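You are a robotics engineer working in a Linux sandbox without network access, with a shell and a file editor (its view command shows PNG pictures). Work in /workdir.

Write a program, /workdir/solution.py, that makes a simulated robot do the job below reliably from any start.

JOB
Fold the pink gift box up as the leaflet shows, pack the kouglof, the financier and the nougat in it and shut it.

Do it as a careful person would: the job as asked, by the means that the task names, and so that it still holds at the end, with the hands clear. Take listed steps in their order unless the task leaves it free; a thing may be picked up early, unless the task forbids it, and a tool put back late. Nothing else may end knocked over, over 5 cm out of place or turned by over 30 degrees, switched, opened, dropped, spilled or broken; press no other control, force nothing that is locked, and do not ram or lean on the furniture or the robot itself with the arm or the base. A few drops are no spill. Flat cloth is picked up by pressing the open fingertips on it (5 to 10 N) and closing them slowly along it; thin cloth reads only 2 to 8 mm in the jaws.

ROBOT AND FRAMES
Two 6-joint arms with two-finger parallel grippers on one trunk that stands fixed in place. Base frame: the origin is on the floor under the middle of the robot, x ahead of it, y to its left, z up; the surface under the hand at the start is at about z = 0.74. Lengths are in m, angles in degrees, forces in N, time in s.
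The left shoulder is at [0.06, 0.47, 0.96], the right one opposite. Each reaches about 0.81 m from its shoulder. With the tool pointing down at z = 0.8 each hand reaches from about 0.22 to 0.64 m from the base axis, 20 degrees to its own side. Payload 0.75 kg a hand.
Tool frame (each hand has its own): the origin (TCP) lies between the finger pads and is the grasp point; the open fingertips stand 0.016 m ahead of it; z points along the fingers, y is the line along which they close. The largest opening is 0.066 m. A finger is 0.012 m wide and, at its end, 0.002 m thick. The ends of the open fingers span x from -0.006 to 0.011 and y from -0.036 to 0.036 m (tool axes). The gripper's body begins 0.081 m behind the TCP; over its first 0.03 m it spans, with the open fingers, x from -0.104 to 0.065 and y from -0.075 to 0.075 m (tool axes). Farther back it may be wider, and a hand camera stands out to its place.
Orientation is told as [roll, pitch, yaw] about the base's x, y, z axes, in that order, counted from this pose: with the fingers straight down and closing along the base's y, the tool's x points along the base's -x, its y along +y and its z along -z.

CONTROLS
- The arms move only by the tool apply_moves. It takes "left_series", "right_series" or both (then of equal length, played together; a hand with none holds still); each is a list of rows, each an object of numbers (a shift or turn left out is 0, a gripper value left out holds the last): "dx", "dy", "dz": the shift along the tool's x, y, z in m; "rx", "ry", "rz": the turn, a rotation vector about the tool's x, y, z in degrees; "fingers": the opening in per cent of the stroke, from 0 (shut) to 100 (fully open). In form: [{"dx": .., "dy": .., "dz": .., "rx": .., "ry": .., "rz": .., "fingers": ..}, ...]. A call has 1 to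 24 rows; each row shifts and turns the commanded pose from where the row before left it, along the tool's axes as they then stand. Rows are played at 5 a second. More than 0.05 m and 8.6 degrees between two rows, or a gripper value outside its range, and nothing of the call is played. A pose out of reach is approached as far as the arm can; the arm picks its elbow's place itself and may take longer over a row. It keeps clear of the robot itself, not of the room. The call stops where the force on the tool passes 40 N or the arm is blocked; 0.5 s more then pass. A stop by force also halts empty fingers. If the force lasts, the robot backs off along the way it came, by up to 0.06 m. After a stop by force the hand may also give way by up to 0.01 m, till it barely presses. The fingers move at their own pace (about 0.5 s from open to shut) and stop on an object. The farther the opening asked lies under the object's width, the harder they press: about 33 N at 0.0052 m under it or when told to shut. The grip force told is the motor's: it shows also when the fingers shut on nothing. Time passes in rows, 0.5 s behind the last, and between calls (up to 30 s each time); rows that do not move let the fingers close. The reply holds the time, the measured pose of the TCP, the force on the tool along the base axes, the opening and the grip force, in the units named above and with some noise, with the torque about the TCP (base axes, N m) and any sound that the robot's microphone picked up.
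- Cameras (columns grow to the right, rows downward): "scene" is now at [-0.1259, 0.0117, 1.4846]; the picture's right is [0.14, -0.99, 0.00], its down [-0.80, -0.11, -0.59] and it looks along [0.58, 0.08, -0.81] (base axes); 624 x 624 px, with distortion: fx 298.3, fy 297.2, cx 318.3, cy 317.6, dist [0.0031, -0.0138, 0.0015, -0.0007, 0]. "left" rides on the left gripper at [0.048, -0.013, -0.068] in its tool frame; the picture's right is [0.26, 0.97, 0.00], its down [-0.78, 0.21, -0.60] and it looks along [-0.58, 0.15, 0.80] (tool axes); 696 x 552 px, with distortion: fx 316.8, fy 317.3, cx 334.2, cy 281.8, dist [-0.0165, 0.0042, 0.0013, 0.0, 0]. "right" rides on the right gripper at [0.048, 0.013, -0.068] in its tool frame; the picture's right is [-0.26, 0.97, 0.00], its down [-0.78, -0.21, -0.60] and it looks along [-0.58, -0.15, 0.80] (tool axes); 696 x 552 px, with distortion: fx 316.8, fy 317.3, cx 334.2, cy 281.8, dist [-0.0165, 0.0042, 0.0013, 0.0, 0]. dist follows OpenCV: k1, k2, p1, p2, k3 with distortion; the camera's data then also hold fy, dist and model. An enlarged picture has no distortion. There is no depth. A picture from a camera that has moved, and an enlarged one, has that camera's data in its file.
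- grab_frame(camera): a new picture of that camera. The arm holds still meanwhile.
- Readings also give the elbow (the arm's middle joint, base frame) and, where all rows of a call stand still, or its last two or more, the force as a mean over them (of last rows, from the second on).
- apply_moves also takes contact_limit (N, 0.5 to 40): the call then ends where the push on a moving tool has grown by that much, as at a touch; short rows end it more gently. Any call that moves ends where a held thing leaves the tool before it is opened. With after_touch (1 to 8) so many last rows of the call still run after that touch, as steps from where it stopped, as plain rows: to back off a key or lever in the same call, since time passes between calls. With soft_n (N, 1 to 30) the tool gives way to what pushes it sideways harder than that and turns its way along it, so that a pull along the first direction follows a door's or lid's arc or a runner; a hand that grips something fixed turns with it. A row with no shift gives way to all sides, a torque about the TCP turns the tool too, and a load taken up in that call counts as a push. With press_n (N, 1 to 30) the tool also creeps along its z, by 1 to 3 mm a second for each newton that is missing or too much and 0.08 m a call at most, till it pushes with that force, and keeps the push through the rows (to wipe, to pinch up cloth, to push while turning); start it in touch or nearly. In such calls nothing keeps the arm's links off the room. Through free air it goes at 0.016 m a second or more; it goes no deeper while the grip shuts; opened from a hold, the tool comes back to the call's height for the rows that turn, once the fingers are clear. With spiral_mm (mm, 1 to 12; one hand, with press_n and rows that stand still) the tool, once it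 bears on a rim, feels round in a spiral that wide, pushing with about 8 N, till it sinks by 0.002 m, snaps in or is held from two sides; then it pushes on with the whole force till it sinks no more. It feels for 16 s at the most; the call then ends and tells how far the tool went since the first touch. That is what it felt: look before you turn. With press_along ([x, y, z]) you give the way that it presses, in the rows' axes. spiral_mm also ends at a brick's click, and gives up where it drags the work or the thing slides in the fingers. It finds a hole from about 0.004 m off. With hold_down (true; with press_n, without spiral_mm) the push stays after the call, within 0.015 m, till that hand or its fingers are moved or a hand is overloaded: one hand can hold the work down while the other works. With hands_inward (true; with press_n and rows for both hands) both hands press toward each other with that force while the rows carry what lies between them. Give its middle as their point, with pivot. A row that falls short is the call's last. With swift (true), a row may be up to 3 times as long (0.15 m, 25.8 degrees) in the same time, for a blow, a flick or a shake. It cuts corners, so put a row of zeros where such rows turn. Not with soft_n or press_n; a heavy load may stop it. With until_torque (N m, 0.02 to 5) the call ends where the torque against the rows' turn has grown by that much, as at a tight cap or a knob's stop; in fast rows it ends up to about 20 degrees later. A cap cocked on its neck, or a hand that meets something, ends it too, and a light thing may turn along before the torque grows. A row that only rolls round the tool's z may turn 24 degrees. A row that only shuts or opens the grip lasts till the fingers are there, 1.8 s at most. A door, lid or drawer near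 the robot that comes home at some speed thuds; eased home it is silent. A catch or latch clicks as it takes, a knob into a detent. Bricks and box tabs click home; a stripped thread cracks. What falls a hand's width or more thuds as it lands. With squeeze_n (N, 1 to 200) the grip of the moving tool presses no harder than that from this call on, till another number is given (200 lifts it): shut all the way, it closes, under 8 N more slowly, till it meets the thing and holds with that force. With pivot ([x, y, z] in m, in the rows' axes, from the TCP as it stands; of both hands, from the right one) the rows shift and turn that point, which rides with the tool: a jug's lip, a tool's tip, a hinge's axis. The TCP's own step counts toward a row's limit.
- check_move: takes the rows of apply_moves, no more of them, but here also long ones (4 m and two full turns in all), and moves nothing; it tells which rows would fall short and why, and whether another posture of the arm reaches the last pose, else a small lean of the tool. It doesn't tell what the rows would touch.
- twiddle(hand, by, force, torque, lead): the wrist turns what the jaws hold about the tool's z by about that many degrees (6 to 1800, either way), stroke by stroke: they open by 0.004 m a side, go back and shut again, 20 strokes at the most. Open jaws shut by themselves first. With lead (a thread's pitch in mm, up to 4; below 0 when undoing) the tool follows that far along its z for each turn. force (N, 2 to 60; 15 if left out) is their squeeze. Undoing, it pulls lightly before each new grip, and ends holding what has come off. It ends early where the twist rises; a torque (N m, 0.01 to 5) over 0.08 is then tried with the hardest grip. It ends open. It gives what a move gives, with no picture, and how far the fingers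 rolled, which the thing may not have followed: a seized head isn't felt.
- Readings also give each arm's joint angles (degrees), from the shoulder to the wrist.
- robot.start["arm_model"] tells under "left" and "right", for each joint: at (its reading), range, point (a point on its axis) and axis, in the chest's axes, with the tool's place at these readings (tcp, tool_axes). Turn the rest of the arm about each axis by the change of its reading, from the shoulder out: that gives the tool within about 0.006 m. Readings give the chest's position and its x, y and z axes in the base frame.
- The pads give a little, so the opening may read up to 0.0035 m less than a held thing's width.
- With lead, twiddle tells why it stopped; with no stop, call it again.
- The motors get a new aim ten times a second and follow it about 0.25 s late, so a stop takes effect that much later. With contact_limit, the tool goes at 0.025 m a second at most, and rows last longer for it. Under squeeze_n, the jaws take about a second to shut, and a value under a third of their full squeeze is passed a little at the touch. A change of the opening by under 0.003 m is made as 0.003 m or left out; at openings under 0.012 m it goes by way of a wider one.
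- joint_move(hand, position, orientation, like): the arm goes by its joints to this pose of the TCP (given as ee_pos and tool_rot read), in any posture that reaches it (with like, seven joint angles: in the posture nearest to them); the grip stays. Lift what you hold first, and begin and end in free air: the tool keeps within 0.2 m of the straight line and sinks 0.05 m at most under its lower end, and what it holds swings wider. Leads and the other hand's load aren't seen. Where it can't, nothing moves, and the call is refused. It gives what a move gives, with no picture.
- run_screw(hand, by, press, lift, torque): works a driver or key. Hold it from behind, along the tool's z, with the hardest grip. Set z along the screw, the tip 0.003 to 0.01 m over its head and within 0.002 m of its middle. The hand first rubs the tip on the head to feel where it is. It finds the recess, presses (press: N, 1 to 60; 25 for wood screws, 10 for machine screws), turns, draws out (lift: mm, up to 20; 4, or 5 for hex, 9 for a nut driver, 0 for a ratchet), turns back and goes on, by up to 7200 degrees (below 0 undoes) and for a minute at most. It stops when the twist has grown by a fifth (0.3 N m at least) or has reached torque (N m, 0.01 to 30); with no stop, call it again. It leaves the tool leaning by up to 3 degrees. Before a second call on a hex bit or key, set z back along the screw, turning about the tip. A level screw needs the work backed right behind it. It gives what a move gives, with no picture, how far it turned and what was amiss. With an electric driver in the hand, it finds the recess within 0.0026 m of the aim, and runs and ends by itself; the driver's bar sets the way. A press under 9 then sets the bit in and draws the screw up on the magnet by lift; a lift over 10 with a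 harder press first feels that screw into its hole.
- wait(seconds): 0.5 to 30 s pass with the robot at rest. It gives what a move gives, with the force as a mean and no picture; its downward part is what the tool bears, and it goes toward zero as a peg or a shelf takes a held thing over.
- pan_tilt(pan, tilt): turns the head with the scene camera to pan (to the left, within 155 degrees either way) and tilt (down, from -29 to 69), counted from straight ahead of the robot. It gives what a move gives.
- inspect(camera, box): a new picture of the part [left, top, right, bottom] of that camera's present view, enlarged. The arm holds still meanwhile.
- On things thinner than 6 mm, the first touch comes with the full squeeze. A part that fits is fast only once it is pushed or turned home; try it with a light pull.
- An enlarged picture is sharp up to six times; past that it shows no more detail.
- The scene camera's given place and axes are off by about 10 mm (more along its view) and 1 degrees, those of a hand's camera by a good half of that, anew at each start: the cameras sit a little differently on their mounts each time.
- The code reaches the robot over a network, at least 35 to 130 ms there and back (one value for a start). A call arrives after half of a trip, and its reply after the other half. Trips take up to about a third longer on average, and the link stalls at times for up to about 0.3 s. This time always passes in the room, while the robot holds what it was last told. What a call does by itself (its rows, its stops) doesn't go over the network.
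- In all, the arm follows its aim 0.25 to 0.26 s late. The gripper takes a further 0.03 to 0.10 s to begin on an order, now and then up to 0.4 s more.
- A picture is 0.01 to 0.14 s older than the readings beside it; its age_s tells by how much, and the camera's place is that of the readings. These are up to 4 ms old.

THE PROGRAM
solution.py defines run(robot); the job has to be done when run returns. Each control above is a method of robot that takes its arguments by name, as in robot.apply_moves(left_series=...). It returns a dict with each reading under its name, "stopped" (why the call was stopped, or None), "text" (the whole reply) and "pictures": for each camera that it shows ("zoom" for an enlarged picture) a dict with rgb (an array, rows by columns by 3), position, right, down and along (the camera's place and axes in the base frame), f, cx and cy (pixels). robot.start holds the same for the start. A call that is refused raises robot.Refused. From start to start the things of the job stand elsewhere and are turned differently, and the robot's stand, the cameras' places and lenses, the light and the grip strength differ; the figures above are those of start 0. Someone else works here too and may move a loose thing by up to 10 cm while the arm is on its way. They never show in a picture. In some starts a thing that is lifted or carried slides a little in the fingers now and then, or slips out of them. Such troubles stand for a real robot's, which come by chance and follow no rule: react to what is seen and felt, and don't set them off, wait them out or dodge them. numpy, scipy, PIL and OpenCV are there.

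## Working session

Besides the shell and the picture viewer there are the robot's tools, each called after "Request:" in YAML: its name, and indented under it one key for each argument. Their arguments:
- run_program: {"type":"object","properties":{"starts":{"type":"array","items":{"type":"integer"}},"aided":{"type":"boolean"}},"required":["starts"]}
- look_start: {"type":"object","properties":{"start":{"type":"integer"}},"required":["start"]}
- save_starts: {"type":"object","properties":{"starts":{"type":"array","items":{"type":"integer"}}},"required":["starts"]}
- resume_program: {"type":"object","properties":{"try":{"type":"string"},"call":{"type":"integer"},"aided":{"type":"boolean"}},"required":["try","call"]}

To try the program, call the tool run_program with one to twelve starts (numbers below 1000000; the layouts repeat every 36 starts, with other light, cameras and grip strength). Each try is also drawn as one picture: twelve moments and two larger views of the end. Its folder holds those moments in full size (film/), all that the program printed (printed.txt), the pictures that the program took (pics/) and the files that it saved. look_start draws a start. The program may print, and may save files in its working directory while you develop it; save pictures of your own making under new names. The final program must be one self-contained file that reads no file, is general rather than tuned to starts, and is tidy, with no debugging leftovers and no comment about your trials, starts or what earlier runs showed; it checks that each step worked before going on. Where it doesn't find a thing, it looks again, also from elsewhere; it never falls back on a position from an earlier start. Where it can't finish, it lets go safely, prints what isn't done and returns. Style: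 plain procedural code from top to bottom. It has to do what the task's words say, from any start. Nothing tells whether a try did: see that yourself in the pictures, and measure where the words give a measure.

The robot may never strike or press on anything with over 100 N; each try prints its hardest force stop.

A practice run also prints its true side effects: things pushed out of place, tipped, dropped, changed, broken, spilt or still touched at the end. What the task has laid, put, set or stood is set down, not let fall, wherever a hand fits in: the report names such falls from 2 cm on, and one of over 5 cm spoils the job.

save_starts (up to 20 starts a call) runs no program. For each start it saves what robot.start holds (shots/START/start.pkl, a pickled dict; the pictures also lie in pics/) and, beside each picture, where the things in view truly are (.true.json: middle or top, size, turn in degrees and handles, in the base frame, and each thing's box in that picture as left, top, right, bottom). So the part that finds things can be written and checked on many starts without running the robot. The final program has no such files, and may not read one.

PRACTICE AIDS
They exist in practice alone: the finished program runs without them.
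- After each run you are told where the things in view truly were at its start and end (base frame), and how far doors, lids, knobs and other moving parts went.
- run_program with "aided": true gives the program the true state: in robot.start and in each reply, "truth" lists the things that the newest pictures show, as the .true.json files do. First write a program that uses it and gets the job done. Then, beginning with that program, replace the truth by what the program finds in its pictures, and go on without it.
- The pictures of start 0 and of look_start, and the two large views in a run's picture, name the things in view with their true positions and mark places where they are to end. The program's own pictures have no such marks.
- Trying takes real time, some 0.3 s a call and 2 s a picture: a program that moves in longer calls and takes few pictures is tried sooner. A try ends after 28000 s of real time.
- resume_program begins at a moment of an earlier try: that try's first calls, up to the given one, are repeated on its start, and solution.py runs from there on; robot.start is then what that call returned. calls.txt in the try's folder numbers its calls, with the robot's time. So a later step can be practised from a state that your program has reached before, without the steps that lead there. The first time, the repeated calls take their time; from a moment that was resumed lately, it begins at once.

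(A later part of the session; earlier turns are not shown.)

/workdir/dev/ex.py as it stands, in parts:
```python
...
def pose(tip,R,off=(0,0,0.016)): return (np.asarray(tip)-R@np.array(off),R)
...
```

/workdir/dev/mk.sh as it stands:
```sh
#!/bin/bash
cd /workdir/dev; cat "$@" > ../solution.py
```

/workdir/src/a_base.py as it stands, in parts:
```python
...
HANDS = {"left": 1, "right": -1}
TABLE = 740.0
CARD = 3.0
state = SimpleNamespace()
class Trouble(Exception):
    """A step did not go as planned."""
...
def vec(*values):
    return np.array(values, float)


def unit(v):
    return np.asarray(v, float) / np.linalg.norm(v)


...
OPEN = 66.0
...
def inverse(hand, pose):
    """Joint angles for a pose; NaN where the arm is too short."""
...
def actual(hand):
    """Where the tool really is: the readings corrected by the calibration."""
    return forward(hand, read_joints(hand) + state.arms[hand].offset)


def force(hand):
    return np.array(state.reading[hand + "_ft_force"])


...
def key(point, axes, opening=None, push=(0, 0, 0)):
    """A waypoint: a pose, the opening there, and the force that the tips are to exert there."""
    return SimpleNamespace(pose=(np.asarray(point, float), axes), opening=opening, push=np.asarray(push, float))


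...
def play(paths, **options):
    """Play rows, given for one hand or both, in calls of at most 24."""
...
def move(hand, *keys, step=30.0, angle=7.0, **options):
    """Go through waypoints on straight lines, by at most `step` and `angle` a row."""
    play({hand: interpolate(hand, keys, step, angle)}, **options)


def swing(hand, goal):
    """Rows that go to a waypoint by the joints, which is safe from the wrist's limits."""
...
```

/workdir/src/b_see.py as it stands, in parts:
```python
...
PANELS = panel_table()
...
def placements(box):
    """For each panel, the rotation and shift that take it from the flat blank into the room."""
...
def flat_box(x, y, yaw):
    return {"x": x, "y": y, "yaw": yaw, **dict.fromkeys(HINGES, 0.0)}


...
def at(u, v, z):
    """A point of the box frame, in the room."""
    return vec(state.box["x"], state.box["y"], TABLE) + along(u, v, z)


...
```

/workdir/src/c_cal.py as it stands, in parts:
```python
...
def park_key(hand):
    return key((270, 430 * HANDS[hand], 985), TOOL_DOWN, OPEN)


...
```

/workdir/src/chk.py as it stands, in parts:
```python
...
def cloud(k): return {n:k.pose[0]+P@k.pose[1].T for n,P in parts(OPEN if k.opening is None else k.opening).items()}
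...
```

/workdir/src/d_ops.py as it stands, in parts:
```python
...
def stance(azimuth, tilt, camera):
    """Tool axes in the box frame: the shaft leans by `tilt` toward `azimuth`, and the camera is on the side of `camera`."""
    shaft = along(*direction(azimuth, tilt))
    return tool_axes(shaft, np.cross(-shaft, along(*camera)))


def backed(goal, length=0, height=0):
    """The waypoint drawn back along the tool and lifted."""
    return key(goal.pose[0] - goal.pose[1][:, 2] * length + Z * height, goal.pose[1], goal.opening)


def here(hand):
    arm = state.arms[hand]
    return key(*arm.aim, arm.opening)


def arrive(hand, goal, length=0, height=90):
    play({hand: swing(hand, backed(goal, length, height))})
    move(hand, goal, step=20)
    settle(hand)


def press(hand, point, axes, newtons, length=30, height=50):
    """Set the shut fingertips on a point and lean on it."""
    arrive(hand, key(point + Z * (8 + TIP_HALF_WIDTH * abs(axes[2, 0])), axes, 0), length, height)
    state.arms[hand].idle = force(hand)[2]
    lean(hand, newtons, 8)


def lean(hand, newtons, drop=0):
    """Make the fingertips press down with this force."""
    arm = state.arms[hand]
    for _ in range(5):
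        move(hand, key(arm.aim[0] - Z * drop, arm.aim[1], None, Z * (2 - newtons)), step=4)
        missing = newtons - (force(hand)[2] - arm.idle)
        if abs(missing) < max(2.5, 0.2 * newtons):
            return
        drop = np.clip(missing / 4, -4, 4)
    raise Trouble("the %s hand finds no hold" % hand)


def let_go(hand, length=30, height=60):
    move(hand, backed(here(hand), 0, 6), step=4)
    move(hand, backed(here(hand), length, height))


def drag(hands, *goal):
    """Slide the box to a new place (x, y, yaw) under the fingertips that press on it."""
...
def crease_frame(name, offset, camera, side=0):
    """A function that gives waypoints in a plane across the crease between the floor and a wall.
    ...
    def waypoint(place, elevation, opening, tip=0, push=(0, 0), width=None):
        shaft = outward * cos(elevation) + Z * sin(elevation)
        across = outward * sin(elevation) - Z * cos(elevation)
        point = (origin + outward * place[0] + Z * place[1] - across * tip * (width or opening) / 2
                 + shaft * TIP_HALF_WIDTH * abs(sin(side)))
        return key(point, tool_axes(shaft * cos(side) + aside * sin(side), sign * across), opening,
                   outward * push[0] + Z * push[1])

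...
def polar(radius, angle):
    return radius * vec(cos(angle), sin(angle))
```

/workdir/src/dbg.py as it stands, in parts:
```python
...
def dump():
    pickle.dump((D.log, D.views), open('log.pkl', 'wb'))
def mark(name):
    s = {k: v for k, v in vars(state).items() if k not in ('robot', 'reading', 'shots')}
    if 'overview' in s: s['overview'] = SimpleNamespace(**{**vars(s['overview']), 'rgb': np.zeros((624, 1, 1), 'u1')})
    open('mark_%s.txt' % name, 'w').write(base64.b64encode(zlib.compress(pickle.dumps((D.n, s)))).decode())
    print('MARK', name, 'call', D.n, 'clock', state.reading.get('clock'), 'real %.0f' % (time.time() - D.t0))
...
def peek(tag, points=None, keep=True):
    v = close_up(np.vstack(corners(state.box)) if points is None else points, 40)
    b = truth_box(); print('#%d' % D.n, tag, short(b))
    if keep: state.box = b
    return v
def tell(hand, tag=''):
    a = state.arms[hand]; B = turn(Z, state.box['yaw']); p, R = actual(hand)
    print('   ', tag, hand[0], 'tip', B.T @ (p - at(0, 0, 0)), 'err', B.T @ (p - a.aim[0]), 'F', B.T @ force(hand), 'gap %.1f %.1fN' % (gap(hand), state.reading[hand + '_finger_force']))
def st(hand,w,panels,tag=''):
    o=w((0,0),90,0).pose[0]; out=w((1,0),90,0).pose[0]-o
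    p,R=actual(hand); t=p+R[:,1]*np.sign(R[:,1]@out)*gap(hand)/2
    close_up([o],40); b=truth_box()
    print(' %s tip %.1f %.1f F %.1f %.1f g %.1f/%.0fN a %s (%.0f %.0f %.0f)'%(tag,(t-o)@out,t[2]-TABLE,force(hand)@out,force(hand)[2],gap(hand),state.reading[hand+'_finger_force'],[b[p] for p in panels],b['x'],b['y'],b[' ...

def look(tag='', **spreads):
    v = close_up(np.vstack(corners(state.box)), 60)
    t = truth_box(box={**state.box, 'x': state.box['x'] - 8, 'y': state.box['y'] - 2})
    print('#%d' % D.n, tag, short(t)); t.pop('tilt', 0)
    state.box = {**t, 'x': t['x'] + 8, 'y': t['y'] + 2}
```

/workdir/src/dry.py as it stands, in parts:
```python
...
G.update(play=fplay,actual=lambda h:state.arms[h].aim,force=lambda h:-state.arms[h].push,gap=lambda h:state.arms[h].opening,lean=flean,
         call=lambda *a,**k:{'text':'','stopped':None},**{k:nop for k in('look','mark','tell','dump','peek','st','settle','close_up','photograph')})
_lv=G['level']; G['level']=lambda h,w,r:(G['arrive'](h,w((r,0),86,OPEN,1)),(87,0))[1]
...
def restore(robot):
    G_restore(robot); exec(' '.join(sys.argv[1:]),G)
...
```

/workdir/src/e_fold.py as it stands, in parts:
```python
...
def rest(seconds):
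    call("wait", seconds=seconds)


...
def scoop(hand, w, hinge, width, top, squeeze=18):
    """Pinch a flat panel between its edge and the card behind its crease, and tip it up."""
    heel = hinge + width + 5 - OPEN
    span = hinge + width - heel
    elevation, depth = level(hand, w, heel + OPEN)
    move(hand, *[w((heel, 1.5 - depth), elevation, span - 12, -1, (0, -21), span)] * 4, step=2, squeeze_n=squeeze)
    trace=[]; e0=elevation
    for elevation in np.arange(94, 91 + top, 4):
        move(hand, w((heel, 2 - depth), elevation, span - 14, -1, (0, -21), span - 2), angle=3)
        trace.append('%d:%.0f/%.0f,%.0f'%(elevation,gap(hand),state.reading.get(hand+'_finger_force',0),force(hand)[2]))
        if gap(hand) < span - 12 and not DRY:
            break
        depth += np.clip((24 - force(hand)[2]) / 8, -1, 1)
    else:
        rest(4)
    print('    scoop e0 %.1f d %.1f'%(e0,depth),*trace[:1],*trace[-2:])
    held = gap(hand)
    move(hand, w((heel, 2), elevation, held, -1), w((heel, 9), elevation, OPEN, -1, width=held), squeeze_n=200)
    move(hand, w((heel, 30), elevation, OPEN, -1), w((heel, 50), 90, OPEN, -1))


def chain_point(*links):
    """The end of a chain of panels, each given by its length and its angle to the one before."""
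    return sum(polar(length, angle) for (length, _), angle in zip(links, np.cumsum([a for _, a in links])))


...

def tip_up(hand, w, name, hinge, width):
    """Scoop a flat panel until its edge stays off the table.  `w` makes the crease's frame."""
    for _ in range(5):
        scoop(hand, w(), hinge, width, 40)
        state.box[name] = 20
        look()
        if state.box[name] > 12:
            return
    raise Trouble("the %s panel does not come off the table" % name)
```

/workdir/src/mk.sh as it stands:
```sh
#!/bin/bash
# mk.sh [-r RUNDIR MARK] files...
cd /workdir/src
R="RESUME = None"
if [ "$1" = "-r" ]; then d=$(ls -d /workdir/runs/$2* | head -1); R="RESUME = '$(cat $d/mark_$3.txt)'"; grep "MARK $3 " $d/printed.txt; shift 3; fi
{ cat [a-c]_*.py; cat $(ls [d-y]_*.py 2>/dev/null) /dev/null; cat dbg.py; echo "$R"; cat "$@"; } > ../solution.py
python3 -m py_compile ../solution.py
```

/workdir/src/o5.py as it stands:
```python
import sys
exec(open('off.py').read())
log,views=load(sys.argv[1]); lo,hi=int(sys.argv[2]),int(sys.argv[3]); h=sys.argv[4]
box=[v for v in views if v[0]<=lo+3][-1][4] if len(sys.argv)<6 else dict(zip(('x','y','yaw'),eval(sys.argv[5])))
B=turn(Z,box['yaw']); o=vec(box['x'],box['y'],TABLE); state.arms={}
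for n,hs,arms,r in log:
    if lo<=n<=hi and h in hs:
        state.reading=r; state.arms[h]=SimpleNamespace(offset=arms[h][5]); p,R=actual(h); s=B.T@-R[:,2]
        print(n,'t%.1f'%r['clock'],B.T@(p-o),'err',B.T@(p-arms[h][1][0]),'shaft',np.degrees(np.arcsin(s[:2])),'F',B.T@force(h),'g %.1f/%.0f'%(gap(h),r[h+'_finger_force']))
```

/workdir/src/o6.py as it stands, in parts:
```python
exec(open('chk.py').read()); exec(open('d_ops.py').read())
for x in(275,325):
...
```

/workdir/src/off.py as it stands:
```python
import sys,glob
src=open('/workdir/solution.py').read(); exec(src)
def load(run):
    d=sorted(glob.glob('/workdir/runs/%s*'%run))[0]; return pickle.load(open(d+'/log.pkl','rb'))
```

View /tmp/m.png

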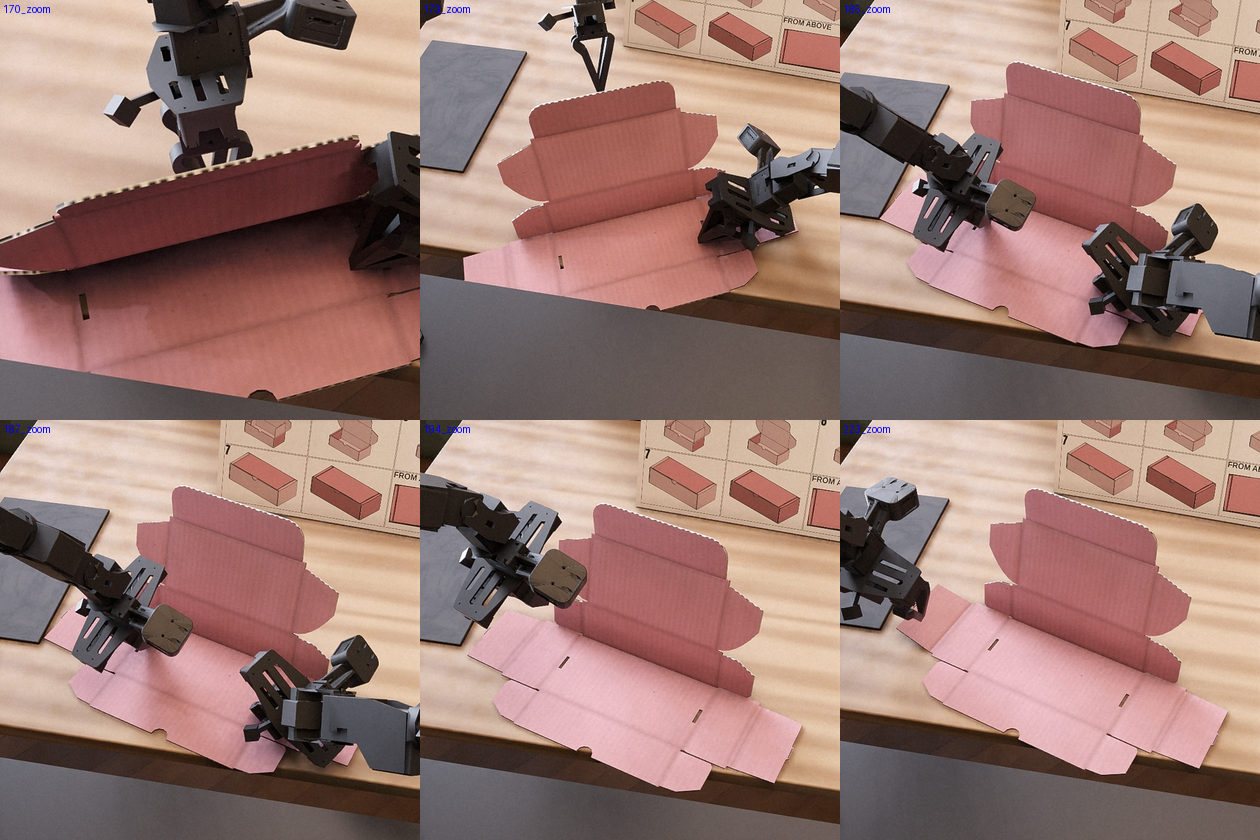

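```bash
cd /workdir/src; tail -9 ../runs/032_start8/printed.txt | cut -c1-140; ls ../runs/047_start8/film; python3 o5.py 047 143 148 right 323,195,-63; python3 - <<'E'
from PIL import Image
import glob
fs=sorted(glob.glob('/workdir/runs/047_start8/film/*'))
print(Image.open(fs[0]).size)
E
```

```text
 112 tip -18.6 42.9 F 7.1 2.1 g 65.9/1N a [112.3] (401 131 -92)
 132 tip -31.2 35.5 F 5.5 4.0 g 65.9/1N a [131.0] (401 131 -92)
 144 tip -35.7 31.4 F 5.6 11.1 g 65.9/1N a [139.4] (401 131 -92)
 152 tip -38.4 28.0 F 7.0 15.4 g 65.9/0N a [144.6] (401 131 -92)
 released tip 25.6 51.5 F -2.7 -1.2 g 65.7/0N a [78.6] (401 131 -92)
 again tip -42.1 25.8 F 3.8 10.9 g 65.9/0N a [149.3] (401 130 -92)
 released tip 25.0 51.2 F -2.1 -1.7 g 65.7/0N a [89.1] (401 130 -92)
#138 seen (409 133 -92.0) q 0.53 151 | true (401 130 -92.0) front 89, lfe -20, rfe -20
MARK front call 138 clock 198.3 real 141
00_200s.png
01_217s.png
02_229s.png
03_229s.png
04_242s.png
05_256s.png
06_270s.png
07_285s.png
08_300s.png
09_300s.png
10_317s.png
11_321s.png
144 t231.8 [ 86.8 -21.4   1.9] err [ 1.3 -1.2 -1.9] shaft [ 43.3 -11.2] F [ 3.4 -3.7 15.5] g 0.0/21
145 t232.6 [ 86.8 -21.3   1.9] err [ 1.4 -1.1  0.2] shaft [ 43.7 -11.2] F [ 7.7 -9.3 25.2] g 0.0/21
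146 t238.1 [39.5 13.7  1.9] err [8.2 5.1 0.2] shaft [ 19.1 -39.2] F [13.  -9.  22.7] g 0.0/21
147 t238.9 [39.5 14.   2.3] err [8.2 5.3 0.6] shaft [ 19.1 -39.3] F [-1.4  0.8 23.6] g 0.0/21
(640, 400)
```

```bash
cd /workdir/src; python3 - <<'E'
from PIL import Image
import glob
fs=sorted(glob.glob('/workdir/runs/047_start8/film/*'))
W=Image.new('RGB',(1200,400))
for i,k in enumerate((2,3,4)): W.paste(Image.open(fs[k]).crop((190,80,390,280)).resize((400,400),Image.LANCZOS),(400*i,0))
W.save('/tmp/m.png')
E
```

```text
(no output)
```

View /tmp/m.png

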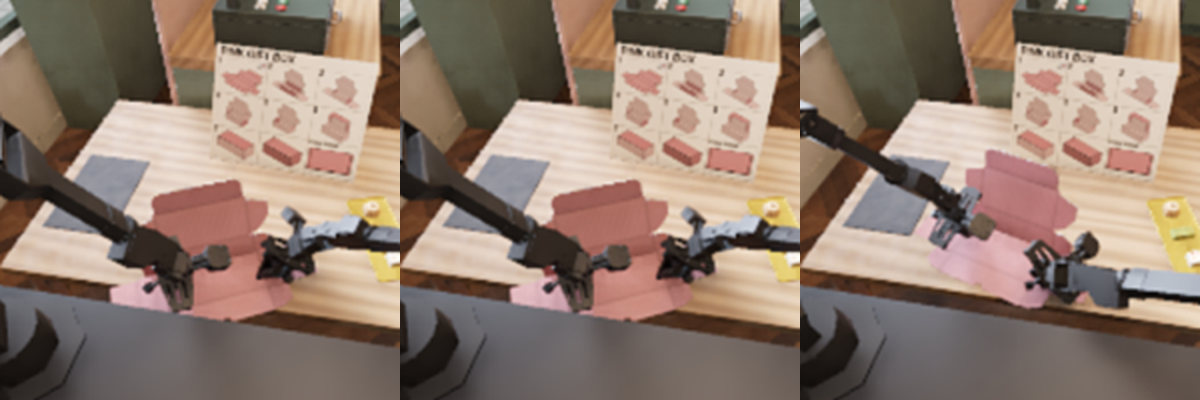

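```bash
cd /workdir/src; python3 - <<'E'
s=open('d_ops.py').read()
s=s.replace('''    move(hand, backed(here(hand), 0, 6), step=4)
''','''    move(hand, backed(here(hand), 0, 16), step=8)
''')
s=s.replace('''def let_go(''','''def insist(hand, limit=12):
    """Push harder until the hand, held back by the card, has come to its waypoint."""
    arm = state.arms[hand]
    (point, axes), push, extra = arm.aim, arm.push, 0
    for _ in range(3):
        short = (point - actual(hand)[0]) @ unit(push)
        if short < 1 or extra == limit:
            return
        extra = min(limit, extra + 1.2 * short)
        move(hand, key(point + extra * unit(push), axes, None, push), step=4)


def let_go(''')
open('d_ops.py','w').write(s)
s=open('e_fold.py').read()
s+='''

def steps(start, end, size):
    return np.linspace(start, end, math.ceil(abs(end - start) / size) + 1)[1:]


def hold_floor(hand, u, v, newtons=25):
    lean_to = stance(-15, 45, (0, -1, 0)) if hand == "right" else stance(-90, 18, (-1, 0, 0))
    press(hand, at(u, v, CARD), lean_to, newtons, 90 if hand == "left" else 40, 30)


def overfold_back():
    """Push the back wall over from behind, just under the lid."""
    w = crease_frame("back", 0, (-1, 0, 0))

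    def behind(radius, angle, elevation, newtons):
        return w(polar(radius, angle) + polar(3.5, angle - 90), elevation, 45, -1, polar(newtons, angle + 90))

    move("left", w(polar(232, 44), 64, 45, -1), behind(190, 44, 63, 0), behind(175, 65, 58, 1), behind(150, 85, 58, 2),
         behind(100, 92, 58, 3), step=20)
    move("left", behind(47, 95, 58, 5), step=10)
    move("left", *[behind(46, a, 58 + (a - 95) * 0.1, 5 + (a - 95) * 0.14) for a in steps(95, 147, 4)], step=5)
    insist("left")
    rest(11)
    st("left", w, ['back', 'lid', 'right back ear'])
    move("left", behind(50, 120, 60, 3), behind(50, 95, 58, 0), behind(55, 75, 55, 0), step=10)
    move("left", backed(here("left"), 130))
    state.box.update(back=85, lid=-10)


def fold_front():
    """Hook the front wall's edge with the outer finger and fold the wall over."""
    w, start = crease_frame("front", -25, (1, 0, 0)), state.box["front"]

    def hooked(angle):
        elevation = np.interp(angle, (90, 145), (78, 66))
        depth = np.interp(angle, (20, 50), (start, 15))
        tip = polar(57.3, angle) - polar(depth, 78) if angle < 78 else polar(57.3 - depth, angle)
        push = polar(np.interp(angle, (5, 30, 140), (9, 8, 10)), max(angle, np.interp(angle, (20, 50), (65, 75))) + 90)
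        return w(tip + polar(1.5, angle - 90), elevation, np.interp(angle, (50, 90), (OPEN, 40)), 1, push)

    arrive("left", w((66, 5), 78, OPEN, 1), 0, 70)
    move("left", w((64, 0), 78, OPEN, 1, (0, -1)), w((54, 0), 78, OPEN, 1, (-7, 0)), step=3)
    move("left", *[hooked(a) for a in steps(start, 147, 4)], step=5)
    insist("left")
    rest(11)
    st("left", w, ['front', 'right front ear'])
    move("left", *[hooked(a) for a in steps(147, 90, 8)], w((14, 45), 78, 40, 1))
    move("left", w((14, 90), 78, 40, 1))
    state.box["front"] = 87


def fold_ear(hand, wall):
    """Poke an ear round into the box with the shut fingertips."""
    name, out, front = hand + " " + wall + " ear", -HANDS[hand], 1 if wall == "front" else -1

    def behind(angle, clear=0, newtons=0, lift=0):
        axes, shift = placements({**state.box, name: angle})[name]
        azimuth = front * np.interp(angle, (0, 145), (-25, 12))
        point = shift + axes @ vec(out * 139, -front * 83.5, -4 - clear) + Z * lift
        return key(point, stance(azimuth if out > 0 else 180 - azimuth, 44, (0, -1, 0)), 0, axes[:, 2] * newtons)

    start = state.box[name]
    arrive(hand, behind(start, 14), 70, 0)
    move(hand, *[behind(a, 0, np.interp(a, (0, 148), (1, 3.5))) for a in steps(start, 148, 8)], step=6)
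    insist(hand, 8)
    rest(9)
    peek(name, keep=False); tell(hand)
    move(hand, *[behind(a) for a in steps(148, 85, 12)], behind(80, 8))
    move(hand, backed(here(hand), 70))
    state.box[name] = 85


def raise_side(hand):
    """Hook the side strip's end with the outer finger and stand the outer wall up."""
    w = crease_frame(hand + " outer", -17, (0, -1, 0))
    edge = chain_point((65, 0), (55.8, state.box[hand + " inner"]))
    arrive(hand, w((edge[0] + 9, 4), 66, OPEN, 1), 0, 70)
    move(hand, w((edge[0] + 7, 0), 66, OPEN, 1), w((edge[0] - 9, 0), 66, OPEN, 1, (-2, 0)), step=4)
    keys = [w(polar(radius, angle), 66 - angle / 15, OPEN, 1, polar(3, max(angle, 50) + 90))
            for radius, angle in ((104, 8), (95, 20), (85, 35), (76, 50), (72, 65), (72, 80), (72, 91))]
    for k in keys:
        move(hand, k, step=6); st(hand, w, [hand + p for p in (' outer', ' top', ' inner', ' front ear', ' back ear')] + ['front', 'back'])
    rest(5)
    move(hand, w(polar(72, 70), 60, OPEN, 1), w(polar(78, 50), 55, OPEN, 1), step=10)
    move(hand, backed(here(hand), 70))
    state.box.update({hand + " outer": 50, hand + " top": 10, hand + " inner": 15})
'''
open('e_fold.py','w').write(s)
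s=open('dry.py').read()
s=s.replace("'settle',","'settle','insist',")
open('dry.py','w').write(s)
E
sed -i "s/    print('    scoop e0/    DRY or print('    scoop e0/" e_fold.py
cat > t12.py <<'E'
def run(robot):
    try:
        restore(robot); hand='left'
        overfold_back(); look('off'); mark('back')
        for t in(5,12): rest(t); peek('wait',keep=False)
        move(hand,key(at(-100,130,260),here(hand).pose[1],0)); play({hand:swing(hand,key(at(-100,20,260),stance(-90,5,(-1,0,0)),0))})
        hold_floor('left',-85,0,22); lean('right',22); peek('pressed',keep=False)
        drag(HANDS,395,250,-108); let_go('left',60,40); let_go('right',80,60); play({'right':swing('right',park_key('right'))}); look('s2'); mark('s2')
        tip_up('left',lambda:crease_frame('right outer',-28,(0,-1,0),16),'right inner',65,55.8)
        move('left',key(at(170,-60,110),here('left').pose[1]),key(at(-170,-60,110),here('left').pose[1]))
        tip_up('left',lambda:crease_frame('left outer',-28,(0,-1,0),16),'left inner',65,55.8); mark('strips')
        move('left',key(at(-150,-80,110),here('left').pose[1]))
        tip_up('left',lambda:crease_frame('front',-25,(1,0,0)),'front',0,57.3); mark('fs')
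        hold_floor('right',135,0); fold_front(); look(); mark('front')
        let_go('right',80,20); hold_floor('left',-60,0); look(); mark('hl')
        for wall in('front','back'): fold_ear('right',wall); look()
        mark('ears')
        raise_side('right'); look(); mark('raised')
    except Trouble as e: print('TROUBLE',e)
    finally: dump()
E
./mk.sh -r 045 b t12.py; BOX=1 python3 dry.py
```

```text
MARK b call 128 clock 199.6 real 48

run:995 tip_up:824 scoop:799 l: body-flap -1; rail-lid 0; rail-back -1; body-lid -1;
run:995 tip_up:824 scoop:808 l: rail-back -1; rail-lid -1; body-lid -1; body-flap -1;
run:995 tip_up:824 scoop:809 l: rail-lid 5; body-flap -0;
run:996 hold_floor:838 press:683 r: joint 4 [ 65.  53.  76. -42.   9. 127.] [353. 122. 752.];
run:996 hold_floor:838 press:685 r: joint 3 [ 65.  54.  76. -46.   8. 130.] [353. 122. 744.];
run:996 fold_front:872 l: tips-front 3;
run:996 fold_front:873 l: tips-front -1;
run:997 let_go:713 r: joint 3 [ 65.  54.  76. -44.   8. 129.] [353. 122. 747.];
run:997 let_go:714 r: joint 4 [ 66.  43.  86. -44.   9. 129.] [338.  98. 798.];
run:997 hold_floor:838 press:685 l: fing-front 3;
run:998 fold_ear:893 arrive:676 r: rail-plat 4; cam-plat 3;
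run:998 fold_ear:893 arrive:677 r: rail-plat -2; cam-plat -2;
run:998 fold_ear:894 r: tips-right front ear -1; brkt-right wing -1;
run:998 fold_ear:898 r: brkt-right wing 0;
run:998 fold_ear:894 r: tips-right back ear -1; fing-right wing 5;
run:1000 raise_side:908 r: tips-right inner -1;
run:1000 raise_side:912 r: tips-right inner -1; joint -999 [nan nan nan nan nan nan] [353. 176. 830.]; tips-hand 3;
run:1000 raise_side:914 r: joint 1 [64. 67. 25.  5. 59. 81.] [352. 173. 829.];
```

```bash
cd /workdir/src; cat > /tmp/h2.py <<'E'
exec(open('/workdir/src/chk.py').read()); exec(open('/workdir/src/d_ops.py').read())
state.box={**flat_box(395,250,-108),'back':86,'lid':-8,'flap':12}; pl=placements(state.box)
for u,side,top in itertools.product((-25,-97),(0,16,22),(32,40)):
    w=crease_frame('front',u,(-1,0,0),side); k=w((-3.7,2),90+top,50,-1,width=59); C=cloud(k)
    r={}
    for n in('back','lid','flap','left wing','left back ear'):
        A,s=pl[n]; O=PANELS[n].outline; P=(np.vstack(list(C.values()))-s)@A
        ins=(P[:,0]>O[:,0].min())&(P[:,0]<O[:,0].max())&(P[:,1]>O[:,1].min())&(P[:,1]<O[:,1].max())
        r[n]=round(P[ins,2].min()-3) if ins.any() else None
    print(u,side,top,r,'table %.0f'%min(P[:,2].min()-TABLE for n,P in C.items() if n not in('tips','fing')),inverse('left',k.pose).round())
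E
python3 /tmp/h2.py
```

```text
-25 0 32 {'back': 35, 'lid': 6, 'flap': -7, 'left wing': None, 'left back ear': None} table 58 [ 29.  38.  99.   6.  75. -82.]
-25 0 40 {'back': -2, 'lid': -7, 'flap': -42, 'left wing': None, 'left back ear': None} table 49 [ 28.  43.  91.   7.  85. -83.]
-25 16 32 {'back': 14, 'lid': 3, 'flap': -11, 'left wing': 22, 'left back ear': 75} table 42 [ 21.  37. 102.  19.  73. -93.]
-25 16 40 {'back': -3, 'lid': -11, 'flap': -43, 'left wing': -8, 'left back ear': 67} table 39 [ 21.  42.  94.  18.  83. -90.]
-25 22 32 {'back': 13, 'lid': 3, 'flap': -6, 'left wing': 21, 'left back ear': 73} table 35 [ 18.  37. 103.  23.  73. -97.]
-25 22 40 {'back': -4, 'lid': -11, 'flap': -41, 'left wing': -8, 'left back ear': 65} table 33 [ 18.  42.  96.  22.  82. -93.]
-97 0 32 {'back': 35, 'lid': 6, 'flap': -7, 'left wing': 6, 'left back ear': 37} table 58 [ 20.  37. 101.   1.  74. -89.]
-97 0 40 {'back': -2, 'lid': -7, 'flap': -42, 'left wing': -7, 'left back ear': -2} table 49 [ 20.  42.  94.   1.  84. -89.]
-97 16 32 {'back': 36, 'lid': 3, 'flap': 36, 'left wing': 4, 'left back ear': 15} table 42 [ 12.  37. 101.  13.  75. -99.]
-97 16 40 {'back': 0, 'lid': -10, 'flap': 32, 'left wing': -8, 'left back ear': -1} table 39 [ 12.  42.  94.  12.  85. -96.]
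-97 22 32 {'back': 35, 'lid': 33, 'flap': 33, 'left wing': 3, 'left back ear': 15} table 35 [   9.   38.  101.   17.   76. -103.]
-97 22 40 {'back': -1, 'lid': 10, 'flap': 28, 'left wing': -10, 'left back ear': -2} table 33 [  9.  43.  94.  16.  85. -98.]
```

```bash
cd /workdir/src; python3 - <<'E'
s=open('e_fold.py').read()
s=s.replace("def tip_up(hand, w, name, hinge, width):","def tip_up(hand, w, name, hinge, width, top=40):").replace("scoop(hand, w(), hinge, width, 40)","scoop(hand, w(), hinge, width, top)")
s=s.replace('crease_frame("front", -25, (1, 0, 0))','crease_frame("front", -45, (-1, 0, 0))')
s=s.replace('''def hold_floor(hand, u, v, newtons=25):
    lean_to = stance(-15, 45, (0, -1, 0))''','''def hold_floor(hand, u, v, newtons=25, tilt=45):
    lean_to = stance(-15, tilt, (0, -1, 0))''')
s=s.replace("azimuth = front * np.interp(angle, (0, 145), (-25, 12))","azimuth = np.interp(angle, (0, 145), (-4, 4) if wall == 'front' else (22, -20))")
s=s.replace("66 - angle / 15, OPEN, 1,","66 - angle / 6, np.interp(angle, (35, 80), (OPEN, 45)), 1,")
s=s.replace("w(polar(72, 70), 60, OPEN, 1), w(polar(78, 50), 55, OPEN, 1)","w(polar(72, 70), 53, 45, 1), w(polar(78, 48), 55, 45, 1)")
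open('e_fold.py','w').write(s)
s=open('t12.py').read()
s=s.replace("        move('left',key(at(-150,-80,110),here('left').pose[1]))\n","").replace("crease_frame('front',-25,(1,0,0)),'front',0,57.3)","crease_frame('front',-95,(-1,0,0),16),'front',0,57.3,36)")
s=s.replace("hold_floor('right',135,0)","hold_floor('right',135,0,25,36)").replace("hold_floor('left',-60,0)","hold_floor('left',-80,5)")
open('t12.py','w').write(s)
E
./mk.sh -r 045 b t12.py; BOX=1 python3 dry.py
```

```text
MARK b call 128 clock 199.6 real 48

run:994 tip_up:824 scoop:799 l: rail-lid -1; rail-left wing -1; rail-back 3; rail-left back ear 5;
run:994 tip_up:824 scoop:808 l: rail-back 1; rail-lid -1; rail-left back ear 2; rail-left wing -1;
run:995 fold_front:872 l: tips-front 3;
run:995 fold_front:873 l: tips-front -1;
run:996 hold_floor:838 press:685 l: fing-front 7;
run:997 fold_ear:893 arrive:676 r: joint 1 [ 70.  35.  95. -15.   6. 104.] [265.  95. 823.];
run:997 fold_ear:893 arrive:677 r: joint 1 [ 70.  38.  91. -14.   6. 103.] [269. 106. 810.]; tips-right front ear 7;
run:997 fold_ear:894 r: joint 3 [69. 49. 80. -4.  8. 92.] [292. 137. 773.]; tips-right front ear -1; brkt-right wing -0; fing-right front ear 6;
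run:997 fold_ear:898 r: brkt-right wing 1;
run:997 fold_ear:894 r: tips-right back ear -1; fing-right wing 7; cam-right front ear 8;
run:999 raise_side:908 r: tips-right inner -1;
run:999 raise_side:912 r: tips-right inner -1;
```

```bash
cd /workdir/src; python3 - <<'E'
s=open('e_fold.py').read()
s=s.replace("180 - azimuth, 44, (0, -1, 0))","180 - azimuth, np.interp(angle, (0, 145), (33, 40)) if wall == 'front' else 44, (0, -1, 0))")
open('e_fold.py','w').write(s)
E
./mk.sh -r 045 b t12.py; BOX=1 python3 dry.py | grep -v "tips-.* -1;$"
```

```text
MARK b call 128 clock 199.6 real 48

run:994 tip_up:824 scoop:799 l: rail-lid -1; rail-left wing -1; rail-back 3; rail-left back ear 5;
run:994 tip_up:824 scoop:808 l: rail-back 1; rail-lid -1; rail-left back ear 2; rail-left wing -1;
run:995 fold_front:872 l: tips-front 3;
run:996 hold_floor:838 press:685 l: fing-front 7;
run:997 fold_ear:893 arrive:677 r: tips-right front ear 6;
run:997 fold_ear:894 r: tips-right front ear -1; brkt-right wing -1; fing-right front ear 8;
run:997 fold_ear:898 r: brkt-right wing -1;
run:997 fold_ear:894 r: tips-right back ear -1; fing-right wing 7; cam-right front ear 8;
```

Request:
resume_program:
  try: "045_start8"
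  call: 128
  aided: true

```text
start 8: the program ran to its end; ended at 257 s after 23 calls; force stops 0; side effects: wj parcel is still touched; picture: runs/048_start8/film.png
truly, at the start (base frame, m): pink gift box middle [0.377, 0.146, 0.741], turned -91.0 degrees; kouglof middle [0.586, -0.151, 0.755], turned 110.0 degrees; pink gift box inside top [0.381, 0.146, 0.743], turned -91.0 degrees; financier middle [0.51, -0.178, 0.753], turned 110.0 degrees; nougat middle [0.435, -0.205, 0.754], turned 110.0 degrees; pink gift box front wall middle [0.297, 0.148, 0.741], turned to 0.0 degrees (shut 90.0, open 0.0); pink gift box right front ear middle [0.295, 0.021, 0.741], turned to -0.0 degrees (shut 90.0, open 0.0); pink gift box back wall middle [0.458, 0.145, 0.741], turned to -0.0 degrees (shut 90.0, open 0.0); pink gift box left front ear middle [0.3, 0.275, 0.741], turned to -0.0 degrees (shut 90.0, open 0.0); pink gift box right outer wall middle [0.374, 0.009, 0.741], turned to -0.0 degrees (shut 90.0, open 0.0); pink gift box right inner wall middle [0.373, -0.055, 0.741], turned to 0.0 degrees (shut 90.0, open 0.0); pink gift box left outer wall middle [0.38, 0.284, 0.741], turned to -0.0 degrees (shut 90.0, open 0.0); pink gift box right wall top middle [0.374, -0.023, 0.741], turned to -0.0 degrees (shut 90.0, open 0.0); pink gift box right back ear middle [0.454, 0.018, 0.741], turned to 0.0 degrees (shut 90.0, open 0.0); pink gift box left wall top middle [0.38, 0.316, 0.741], turned to -0.0 degrees (shut 90.0, open 0.0); pink gift box left back ear middle [0.458, 0.272, 0.741], turned to 0.0 degrees (shut 90.0, open 0.0)
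truly, at the end (base frame, m): pink gift box middle [0.315, 0.193, 0.741], turned -63.0 degrees; kouglof middle [0.586, -0.151, 0.755], turned 110.0 degrees; pink gift box inside top [0.319, 0.195, 0.743], turned -63.0 degrees; financier middle [0.51, -0.178, 0.753], turned 110.0 degrees; nougat middle [0.435, -0.205, 0.754], turned 110.0 degrees; pink gift box right outer wall middle [0.377, 0.07, 0.742], turned to 0.0 degrees (shut 90.0, open 0.0); pink gift box left outer wall middle [0.254, 0.316, 0.741], turned to 0.0 degrees (shut 90.0, open 0.0); pink gift box right front ear middle [0.302, 0.044, 0.742], turned to 0.0 degrees (shut 90.0, open 0.0); pink gift box right wall top middle [0.391, 0.042, 0.742], turned to 0.4 degrees (shut 90.0, open 0.0); pink gift box left back ear middle [0.314, 0.333, 0.768], turned to -21.1 degrees (shut 90.0, open 0.0); pink gift box right back ear middle [0.427, 0.108, 0.768], turned to -21.1 degrees (shut 90.0, open 0.0); pink gift box left wall top middle [0.239, 0.345, 0.742], turned to -0.0 degrees (shut 90.0, open 0.0); pink gift box back wall middle [0.363, 0.217, 0.771], turned to 86.3 degrees (shut 90.0, open 0.0); pink gift box right inner wall middle [0.405, 0.013, 0.742], turned to -0.0 degrees (shut 90.0, open 0.0); pink gift box front wall middle [0.243, 0.157, 0.742], turned to 0.1 degrees (shut 90.0, open 0.0); pink gift box left inner wall middle [0.225, 0.373, 0.741], turned to -0.0 degrees (shut 90.0, open 0.0)
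truly, parts that move: pink gift box front wall turns from 90 (shut) to 0 (open) degrees: 0 at the start, 0 to 0.1 on the way, 0.1 at the end; pink gift box right front ear turns from 90 (shut) to 0 (open) degrees: -0 at the start, -0 to -0 on the way, 0 at the end; pink gift box back wall turns from 90 (shut) to 0 (open) degrees: -0 at the start, -0 to 150.6 on the way, 86.3 at the end; pink gift box left front ear turns from 90 (shut) to 0 (open) degrees: -0 at the start, -0 to -0 on the way, -0 at the end; pink gift box right outer wall turns from 90 (shut) to 0 (open) degrees: -0 at the start, -0 to -0 on the way, 0 at the end; pink gift box right inner wall turns from 90 (shut) to 0 (open) degrees: 0 at the start, 0 to 0 on the way, -0 at the end; pink gift box left outer wall turns from 90 (shut) to 0 (open) degrees: -0 at the start, -0 to -0 on the way, 0 at the end; pink gift box right wall top turns from 90 (shut) to 0 (open) degrees: -0 at the start, -0 to 0.4 on the way, 0.4 at the end
  tip -9.6 8.7 F 1.6 17.7 g 45.2/3N a [150.6, -51.2, -43.2] (315 193 -63)
#137 off (315 193 -63.0) back 86, lid -24, flap 14, rbe -21
MARK back call 137 clock 225.4 real 52
#139 wait (315 193 -63.0) back 86, lid -24, flap 14, rbe -21
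#141 wait (315 193 -63.0) back 86, lid -24, flap 14, rbe -21
TROUBLE the left hand finds no hold
```

```bash
cd /workdir/src; python3 o5.py 048 142 152 left 323,195,-63
```

```text
142 t245.8 [-101.6  132.7  256. ] err [-1.6  2.7 -4. ] shaft [ 1.3 34.9] F [3.3 2.3 1.1] g 0.0/19
143 t247.8 [-101.6   23.   262.3] err [-1.6  3.   2.3] shaft [-0.1 -5.5] F [2.  1.5 0. ] g 0.0/18
144 t249.5 [-84.1 -23.9 128.9] err [0.9 3.9 2.3] shaft [ -0.3 -18.7] F [0.9 0.7 1.3] g 0.0/18
145 t251.3 [-82.9   1.2  13.7] err [2.1 1.2 2.7] shaft [ -0.4 -18.6] F [-0.1 -0.9  1. ] g 0.0/18
146 t252.3 [-84.4   0.7  10.7] err [ 0.6  0.7 -0.3] shaft [ -0.2 -17.7] F [ 0.2 -0.7  0.3] g 0.0/19
147 t253.7 [-87.7   0.4   3.2] err [-2.7  0.4  0.2] shaft [  0.2 -17.7] F [-4.7 -4.2 27.4] g 0.0/18
148 t254.5 [-87.7   0.2   3.2] err [-2.7  0.2 -1.1] shaft [  0.2 -17.6] F [ 2.1  0.1 10.8] g 0.0/18
149 t255.3 [-87.6   0.4   3.2] err [-2.6  0.4  1.8] shaft [  0.2 -17.7] F [-7.1 -4.8 31.8] g 0.0/19
150 t256.1 [-87.7   0.3   3.2] err [-2.7  0.3 -0.6] shaft [  0.2 -17.7] F [-0.3  0.  16.1] g 0.0/18
151 t256.9 [-87.7   0.4   3.2] err [-2.7  0.4  0.9] shaft [  0.2 -17.8] F [-3.8 -2.  28.6] g 0.0/19
```

```bash
cd /workdir/src; python3 - <<'E'
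s=open('d_ops.py').read()
a=s.index("    for _ in range(5):\n        move(hand, key(arm.aim[0] - Z * drop"); b=s.index("def insist")
s=s[:a]+'''    for _ in range(6):
        move(hand, key(arm.aim[0] - Z * drop, arm.aim[1], None, Z * (2 - newtons)), step=4)
        missing = newtons - (force(hand)[2] - arm.idle)
        if -0.3 * newtons < missing < 0.2 * newtons:
            return
        drop = 3 if missing > 0.8 * newtons else missing / 9
    if missing > 0.5 * newtons:
        raise Trouble("the %s hand finds no hold" % hand)


'''+s[b:]
open('d_ops.py','w').write(s)
s=open('t12.py').read()
s=s.replace("        overfold_back(); look('off'); mark('back')\n        for t in(5,12): rest(t); peek('wait',keep=False)\n","")
open('t12.py','w').write(s)
E
./mk.sh -r 048 back t12.py
```

```text
MARK back call 137 clock 225.4 real 52
```

Request:
resume_program:
  try: "048_start8"
  call: 137
  aided: true

```text
start 8: the program ran to its end; ended at 302 s after 52 calls; force stops 1, the hardest at 40 N; side effects: none; picture: runs/049_start8/film.png
truly, at the start (base frame, m): pink gift box middle [0.377, 0.146, 0.741], turned -91.0 degrees; kouglof middle [0.586, -0.151, 0.755], turned 110.0 degrees; pink gift box inside top [0.381, 0.146, 0.743], turned -91.0 degrees; financier middle [0.51, -0.178, 0.753], turned 110.0 degrees; nougat middle [0.435, -0.205, 0.754], turned 110.0 degrees; pink gift box front wall middle [0.297, 0.148, 0.741], turned to 0.0 degrees (shut 90.0, open 0.0); pink gift box right front ear middle [0.295, 0.021, 0.741], turned to -0.0 degrees (shut 90.0, open 0.0); pink gift box back wall middle [0.458, 0.145, 0.741], turned to -0.0 degrees (shut 90.0, open 0.0); pink gift box left front ear middle [0.3, 0.275, 0.741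], turned to -0.0 degrees (shut 90.0, open 0.0); pink gift box right outer wall middle [0.374, 0.009, 0.741], turned to -0.0 degrees (shut 90.0, open 0.0); pink gift box right inner wall middle [0.373, -0.055, 0.741], turned to 0.0 degrees (shut 90.0, open 0.0); pink gift box left outer wall middle [0.38, 0.284, 0.741], turned to -0.0 degrees (shut 90.0, open 0.0); pink gift box right wall top middle [0.374, -0.023, 0.741], turned to -0.0 degrees (shut 90.0, open 0.0); pink gift box right back ear middle [0.454, 0.018, 0.741], turned to 0.0 degrees (shut 90.0, open 0.0); pink gift box left wall top middle [0.38, 0.316, 0.741], turned to -0.0 degrees (shut 90.0, open 0.0); pink gift box left back ear middle [0.458, 0.272, 0.741], turned to 0.0 degrees (shut 90.0, open 0.0)
truly, at the end (base frame, m): pink gift box middle [0.394, 0.248, 0.741], turned -107.0 degrees; kouglof middle [0.586, -0.151, 0.755], turned 110.0 degrees; pink gift box inside top [0.398, 0.247, 0.743], turned -107.0 degrees; financier middle [0.51, -0.178, 0.753], turned 110.0 degrees; nougat middle [0.435, -0.205, 0.754], turned 110.0 degrees; pink gift box left inner wall middle [0.451, 0.441, 0.742], turned to 0.0 degrees (shut 90.0, open 0.0); pink gift box left wall top middle [0.442, 0.411, 0.742], turned to 0.0 degrees (shut 90.0, open 0.0); pink gift box left outer wall middle [0.433, 0.38, 0.742], turned to 0.1 degrees (shut 90.0, open 0.0); pink gift box left front ear middle [0.354, 0.393, 0.742], turned to 0.1 degrees (shut 90.0, open 0.0); pink gift box left back ear middle [0.492, 0.35, 0.767], turned to -21.1 degrees (shut 90.0, open 0.0); pink gift box left lid wing middle [0.516, 0.335, 0.839], turned to 0.0 degrees (shut 90.0, open 0.0); slate platter middle [0.536, 0.57, 0.743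], turned -90.0 degrees; pink gift box front wall middle [0.317, 0.271, 0.742], turned to 0.1 degrees (shut 90.0, open 0.0); pink gift box back wall middle [0.449, 0.232, 0.77], turned to 78.3 degrees (shut 90.0, open 0.0); pink gift box lid middle [0.483, 0.221, 0.839], turned to -24.3 degrees (shut 90.0, open 0.0); pink gift box tuck flap middle [0.52, 0.21, 0.903], turned to 14.3 degrees (shut 90.0, open 0.0)
truly, parts that move: pink gift box front wall turns from 90 (shut) to 0 (open) degrees: 0 at the start, 0 to 0.1 on the way, 0.1 at the end; pink gift box right front ear turns from 90 (shut) to 0 (open) degrees: -0 at the start, -0 to -0 on the way, 0 at the end; pink gift box back wall turns from 90 (shut) to 0 (open) degrees: -0 at the start, -0 to 150.6 on the way, 78.3 at the end; pink gift box left front ear turns from 90 (shut) to 0 (open) degrees: -0 at the start, -0 to 0.1 on the way, 0.1 at the end; pink gift box right outer wall turns from 90 (shut) to 0 (open) degrees: -0 at the start, -0.1 to 0.1 on the way, 0 at the end; pink gift box right inner wall turns from 90 (shut) to 0 (open) degrees: 0 at the start, 0 to 42.5 on the way, 20.4 at the end; pink gift box left outer wall turns from 90 (shut) to 0 (open) degrees: -0 at the start, -0 to 0.3 on the way, 0.1 at the end; pink gift box right wall top turns from 90 (shut) to 0 (open) degrees: -0 at the start, -0.4 to 0.6 on the way, -0 at the end
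#148 pressed (315 193 -63.0) back 86, lid -24, flap 14, lbe -21, rbe -21
#151  (388 248 -103.0) back 78, lid -24, flap 14, lbe -21, rbe -21
     l tip [-88.9   6.4   3.4] err [-3.1  0.5  0.4] F [-2.3  4.4 21.5] gap 0.0 18.2N
     r tip [ 89.  -20.4   2.2] err [ 4.2  9.4 -0.7] F [ 5.5 -0.1 25.1] gap 0.0 20.2N
#153  (389 246 -106.0) back 78, lid -24, flap 14, lbe -21, rbe -21
     l tip [-88.5   8.4   3.6] err [1.5 1.3 0.6] F [-1.   3.  22.9] gap 0.0 18.7N
     r tip [ 88.6 -20.8   2.1] err [ 1.7  5.2 -0.7] F [-2.1 -0.7 19.9] gap 0.0 20.7N
#159 s2 (389 245 -106.0) back 78, lid -24, flap 14, lbe -21, rbe -21
MARK s2 call 159 clock 259.1 real 104
    scoop e0 88.5 d 5.1 94:52/13,13 126:52/13,30 130:52/13,28
#182  (394 248 -107.0) back 78, lid -24, flap 14, lbe -21, rbe -21, ri 20
TROUBLE a move was stopped: stopped in row 4 (left hand): the force on the tool passed its limit at 40 N (the readings are from after the stop); the commanded pose is now the measured one
```

```bash
cd /workdir/src; python3 o5.py 049 183 190 left 402,250,-107; python3 o5.py 049 160 181 left 397,247,-106 | cut -c1-130 | awk 'NR<10 || NR>18'; grep -n "" ../runs/049_start8/calls.txt | sed -n 147,153p | cut -c1-250
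```

```text
183 t294.6 [-166.1  -60.   108.5] err [ 3.9 -0.  -1.5] shaft [ -0.2 -16.2] F [ 0.5 -2.  -0.7] g 65.5/0
184 t295.6 [-197.9  -28.5  100.6] err [ 3.3 -0.5 -2.9] shaft [ -4.6 -16.2] F [ 1.7 -1.9  0. ] g 65.5/0
185 t297.3 [-199.6  -28.1   11.6] err [ 1.6 -0.1 -1.9] shaft [ -4.3 -16.1] F [-1.1  0.3  0.8] g 65.5/0
186 t298.3 [-199.3  -29.    11.1] err [ 1.9 -1.  -2.4] shaft [ -4.4 -15.5] F [-0.9 -0.5 -3.1] g 65.5/0
187 t299.3 [-201.3  -26.9   14. ] err [-0.1  1.1  0.5] shaft [ -3.8 -16.2] F [-0.9  3.1 -1.8] g 65.5/0
188 t300.3 [-201.4  -28.2   13.8] err [-0.2 -0.2  0.3] shaft [ -3.8 -15.9] F [-0.8  0.7 -2.1] g 65.5/0
189 t302.4 [-201.3  -29.9   10.7] err [-0.1 -1.9  6.6] shaft [ -3.8 -16.4] F [ 0.9 -2.2  5.3] g 65.1/0
160 t262.6 [201.5 -27.8 102.2] err [ 0.3  0.2 -1.3] shaft [  3.9 -16.4] F [-2.8 -2.8  0.2] g 65.7/0
161 t264.3 [201.6 -27.9  12.8] err [ 0.4  0.1 -0.7] shaft [  4.1 -16.1] F [-0.2 -0.6  1.7] g 65.7/0
162 t265.7 [199.  -30.8   3.4] err [-2.2 -2.8 -0.6] shaft [  4.2 -15.7] F [-4.6 -3.9 27.5] g 63.8/0
163 t266.5 [198.4 -31.1   3.1] err [-2.8 -3.1 -1.4] shaft [  3.8 -15.4] F [-1.5 -1.5 16.7] g 65.0/0
164 t267.4 [198.6 -30.8   2.8] err [-2.5 -2.8  0.1] shaft [  3.4 -15.7] F [-3.  -3.6 21.1] g 64.4/0
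165 t268.2 [198.6 -31.    2.9] err [-2.5 -3.   1.1] shaft [  2.8 -15.7] F [-2.2 -2.9 19.9] g 64.5/0
166 t269.0 [198.6 -30.9   2.9] err [-2.4 -2.9  2.2] shaft [  2.7 -15.7] F [-1.9 -4.3 22.1] g 64.5/0
167 t269.8 [199.3 -31.3   3.1] err [-1.7 -3.3  3.1] shaft [  2.1 -15.9] F [-0.4 -2.1 22. ] g 65.9/1
168 t271.4 [199.  -31.1   3.2] err [ 0.4 -3.1  1.8] shaft [  1.4 -16. ] F [ 1.6 -0.7 17.2] g 58.7/17
178 t282.3 [193.4 -31.2  22.3] err [ 3.9 -3.2  4. ] shaft [-37.7 -15.8] F [-1.1 -3.5 27.5] g 51.7/13
180 t288.7 [187.5 -28.7  26.6] err [ 0.8 -0.7 -1.8] shaft [-38. -16.] F [ 1.5  1.9 -2.3] g 65.5/0
181 t290.9 [201.3 -27.4  52.6] err [ 0.3  0.6 -0.7] shaft [ -0.2 -16.3] F [-2.2 -2.1  0.4] g 65.5/0
147:147 239.1 s apply_moves
148:148 239.2 s inspect
149:149 244.7 s apply_moves
150:150 245.7 s apply_moves
151:151 245.8 s inspect
152:152 247.6 s apply_moves
153:153 247.7 s inspect
```

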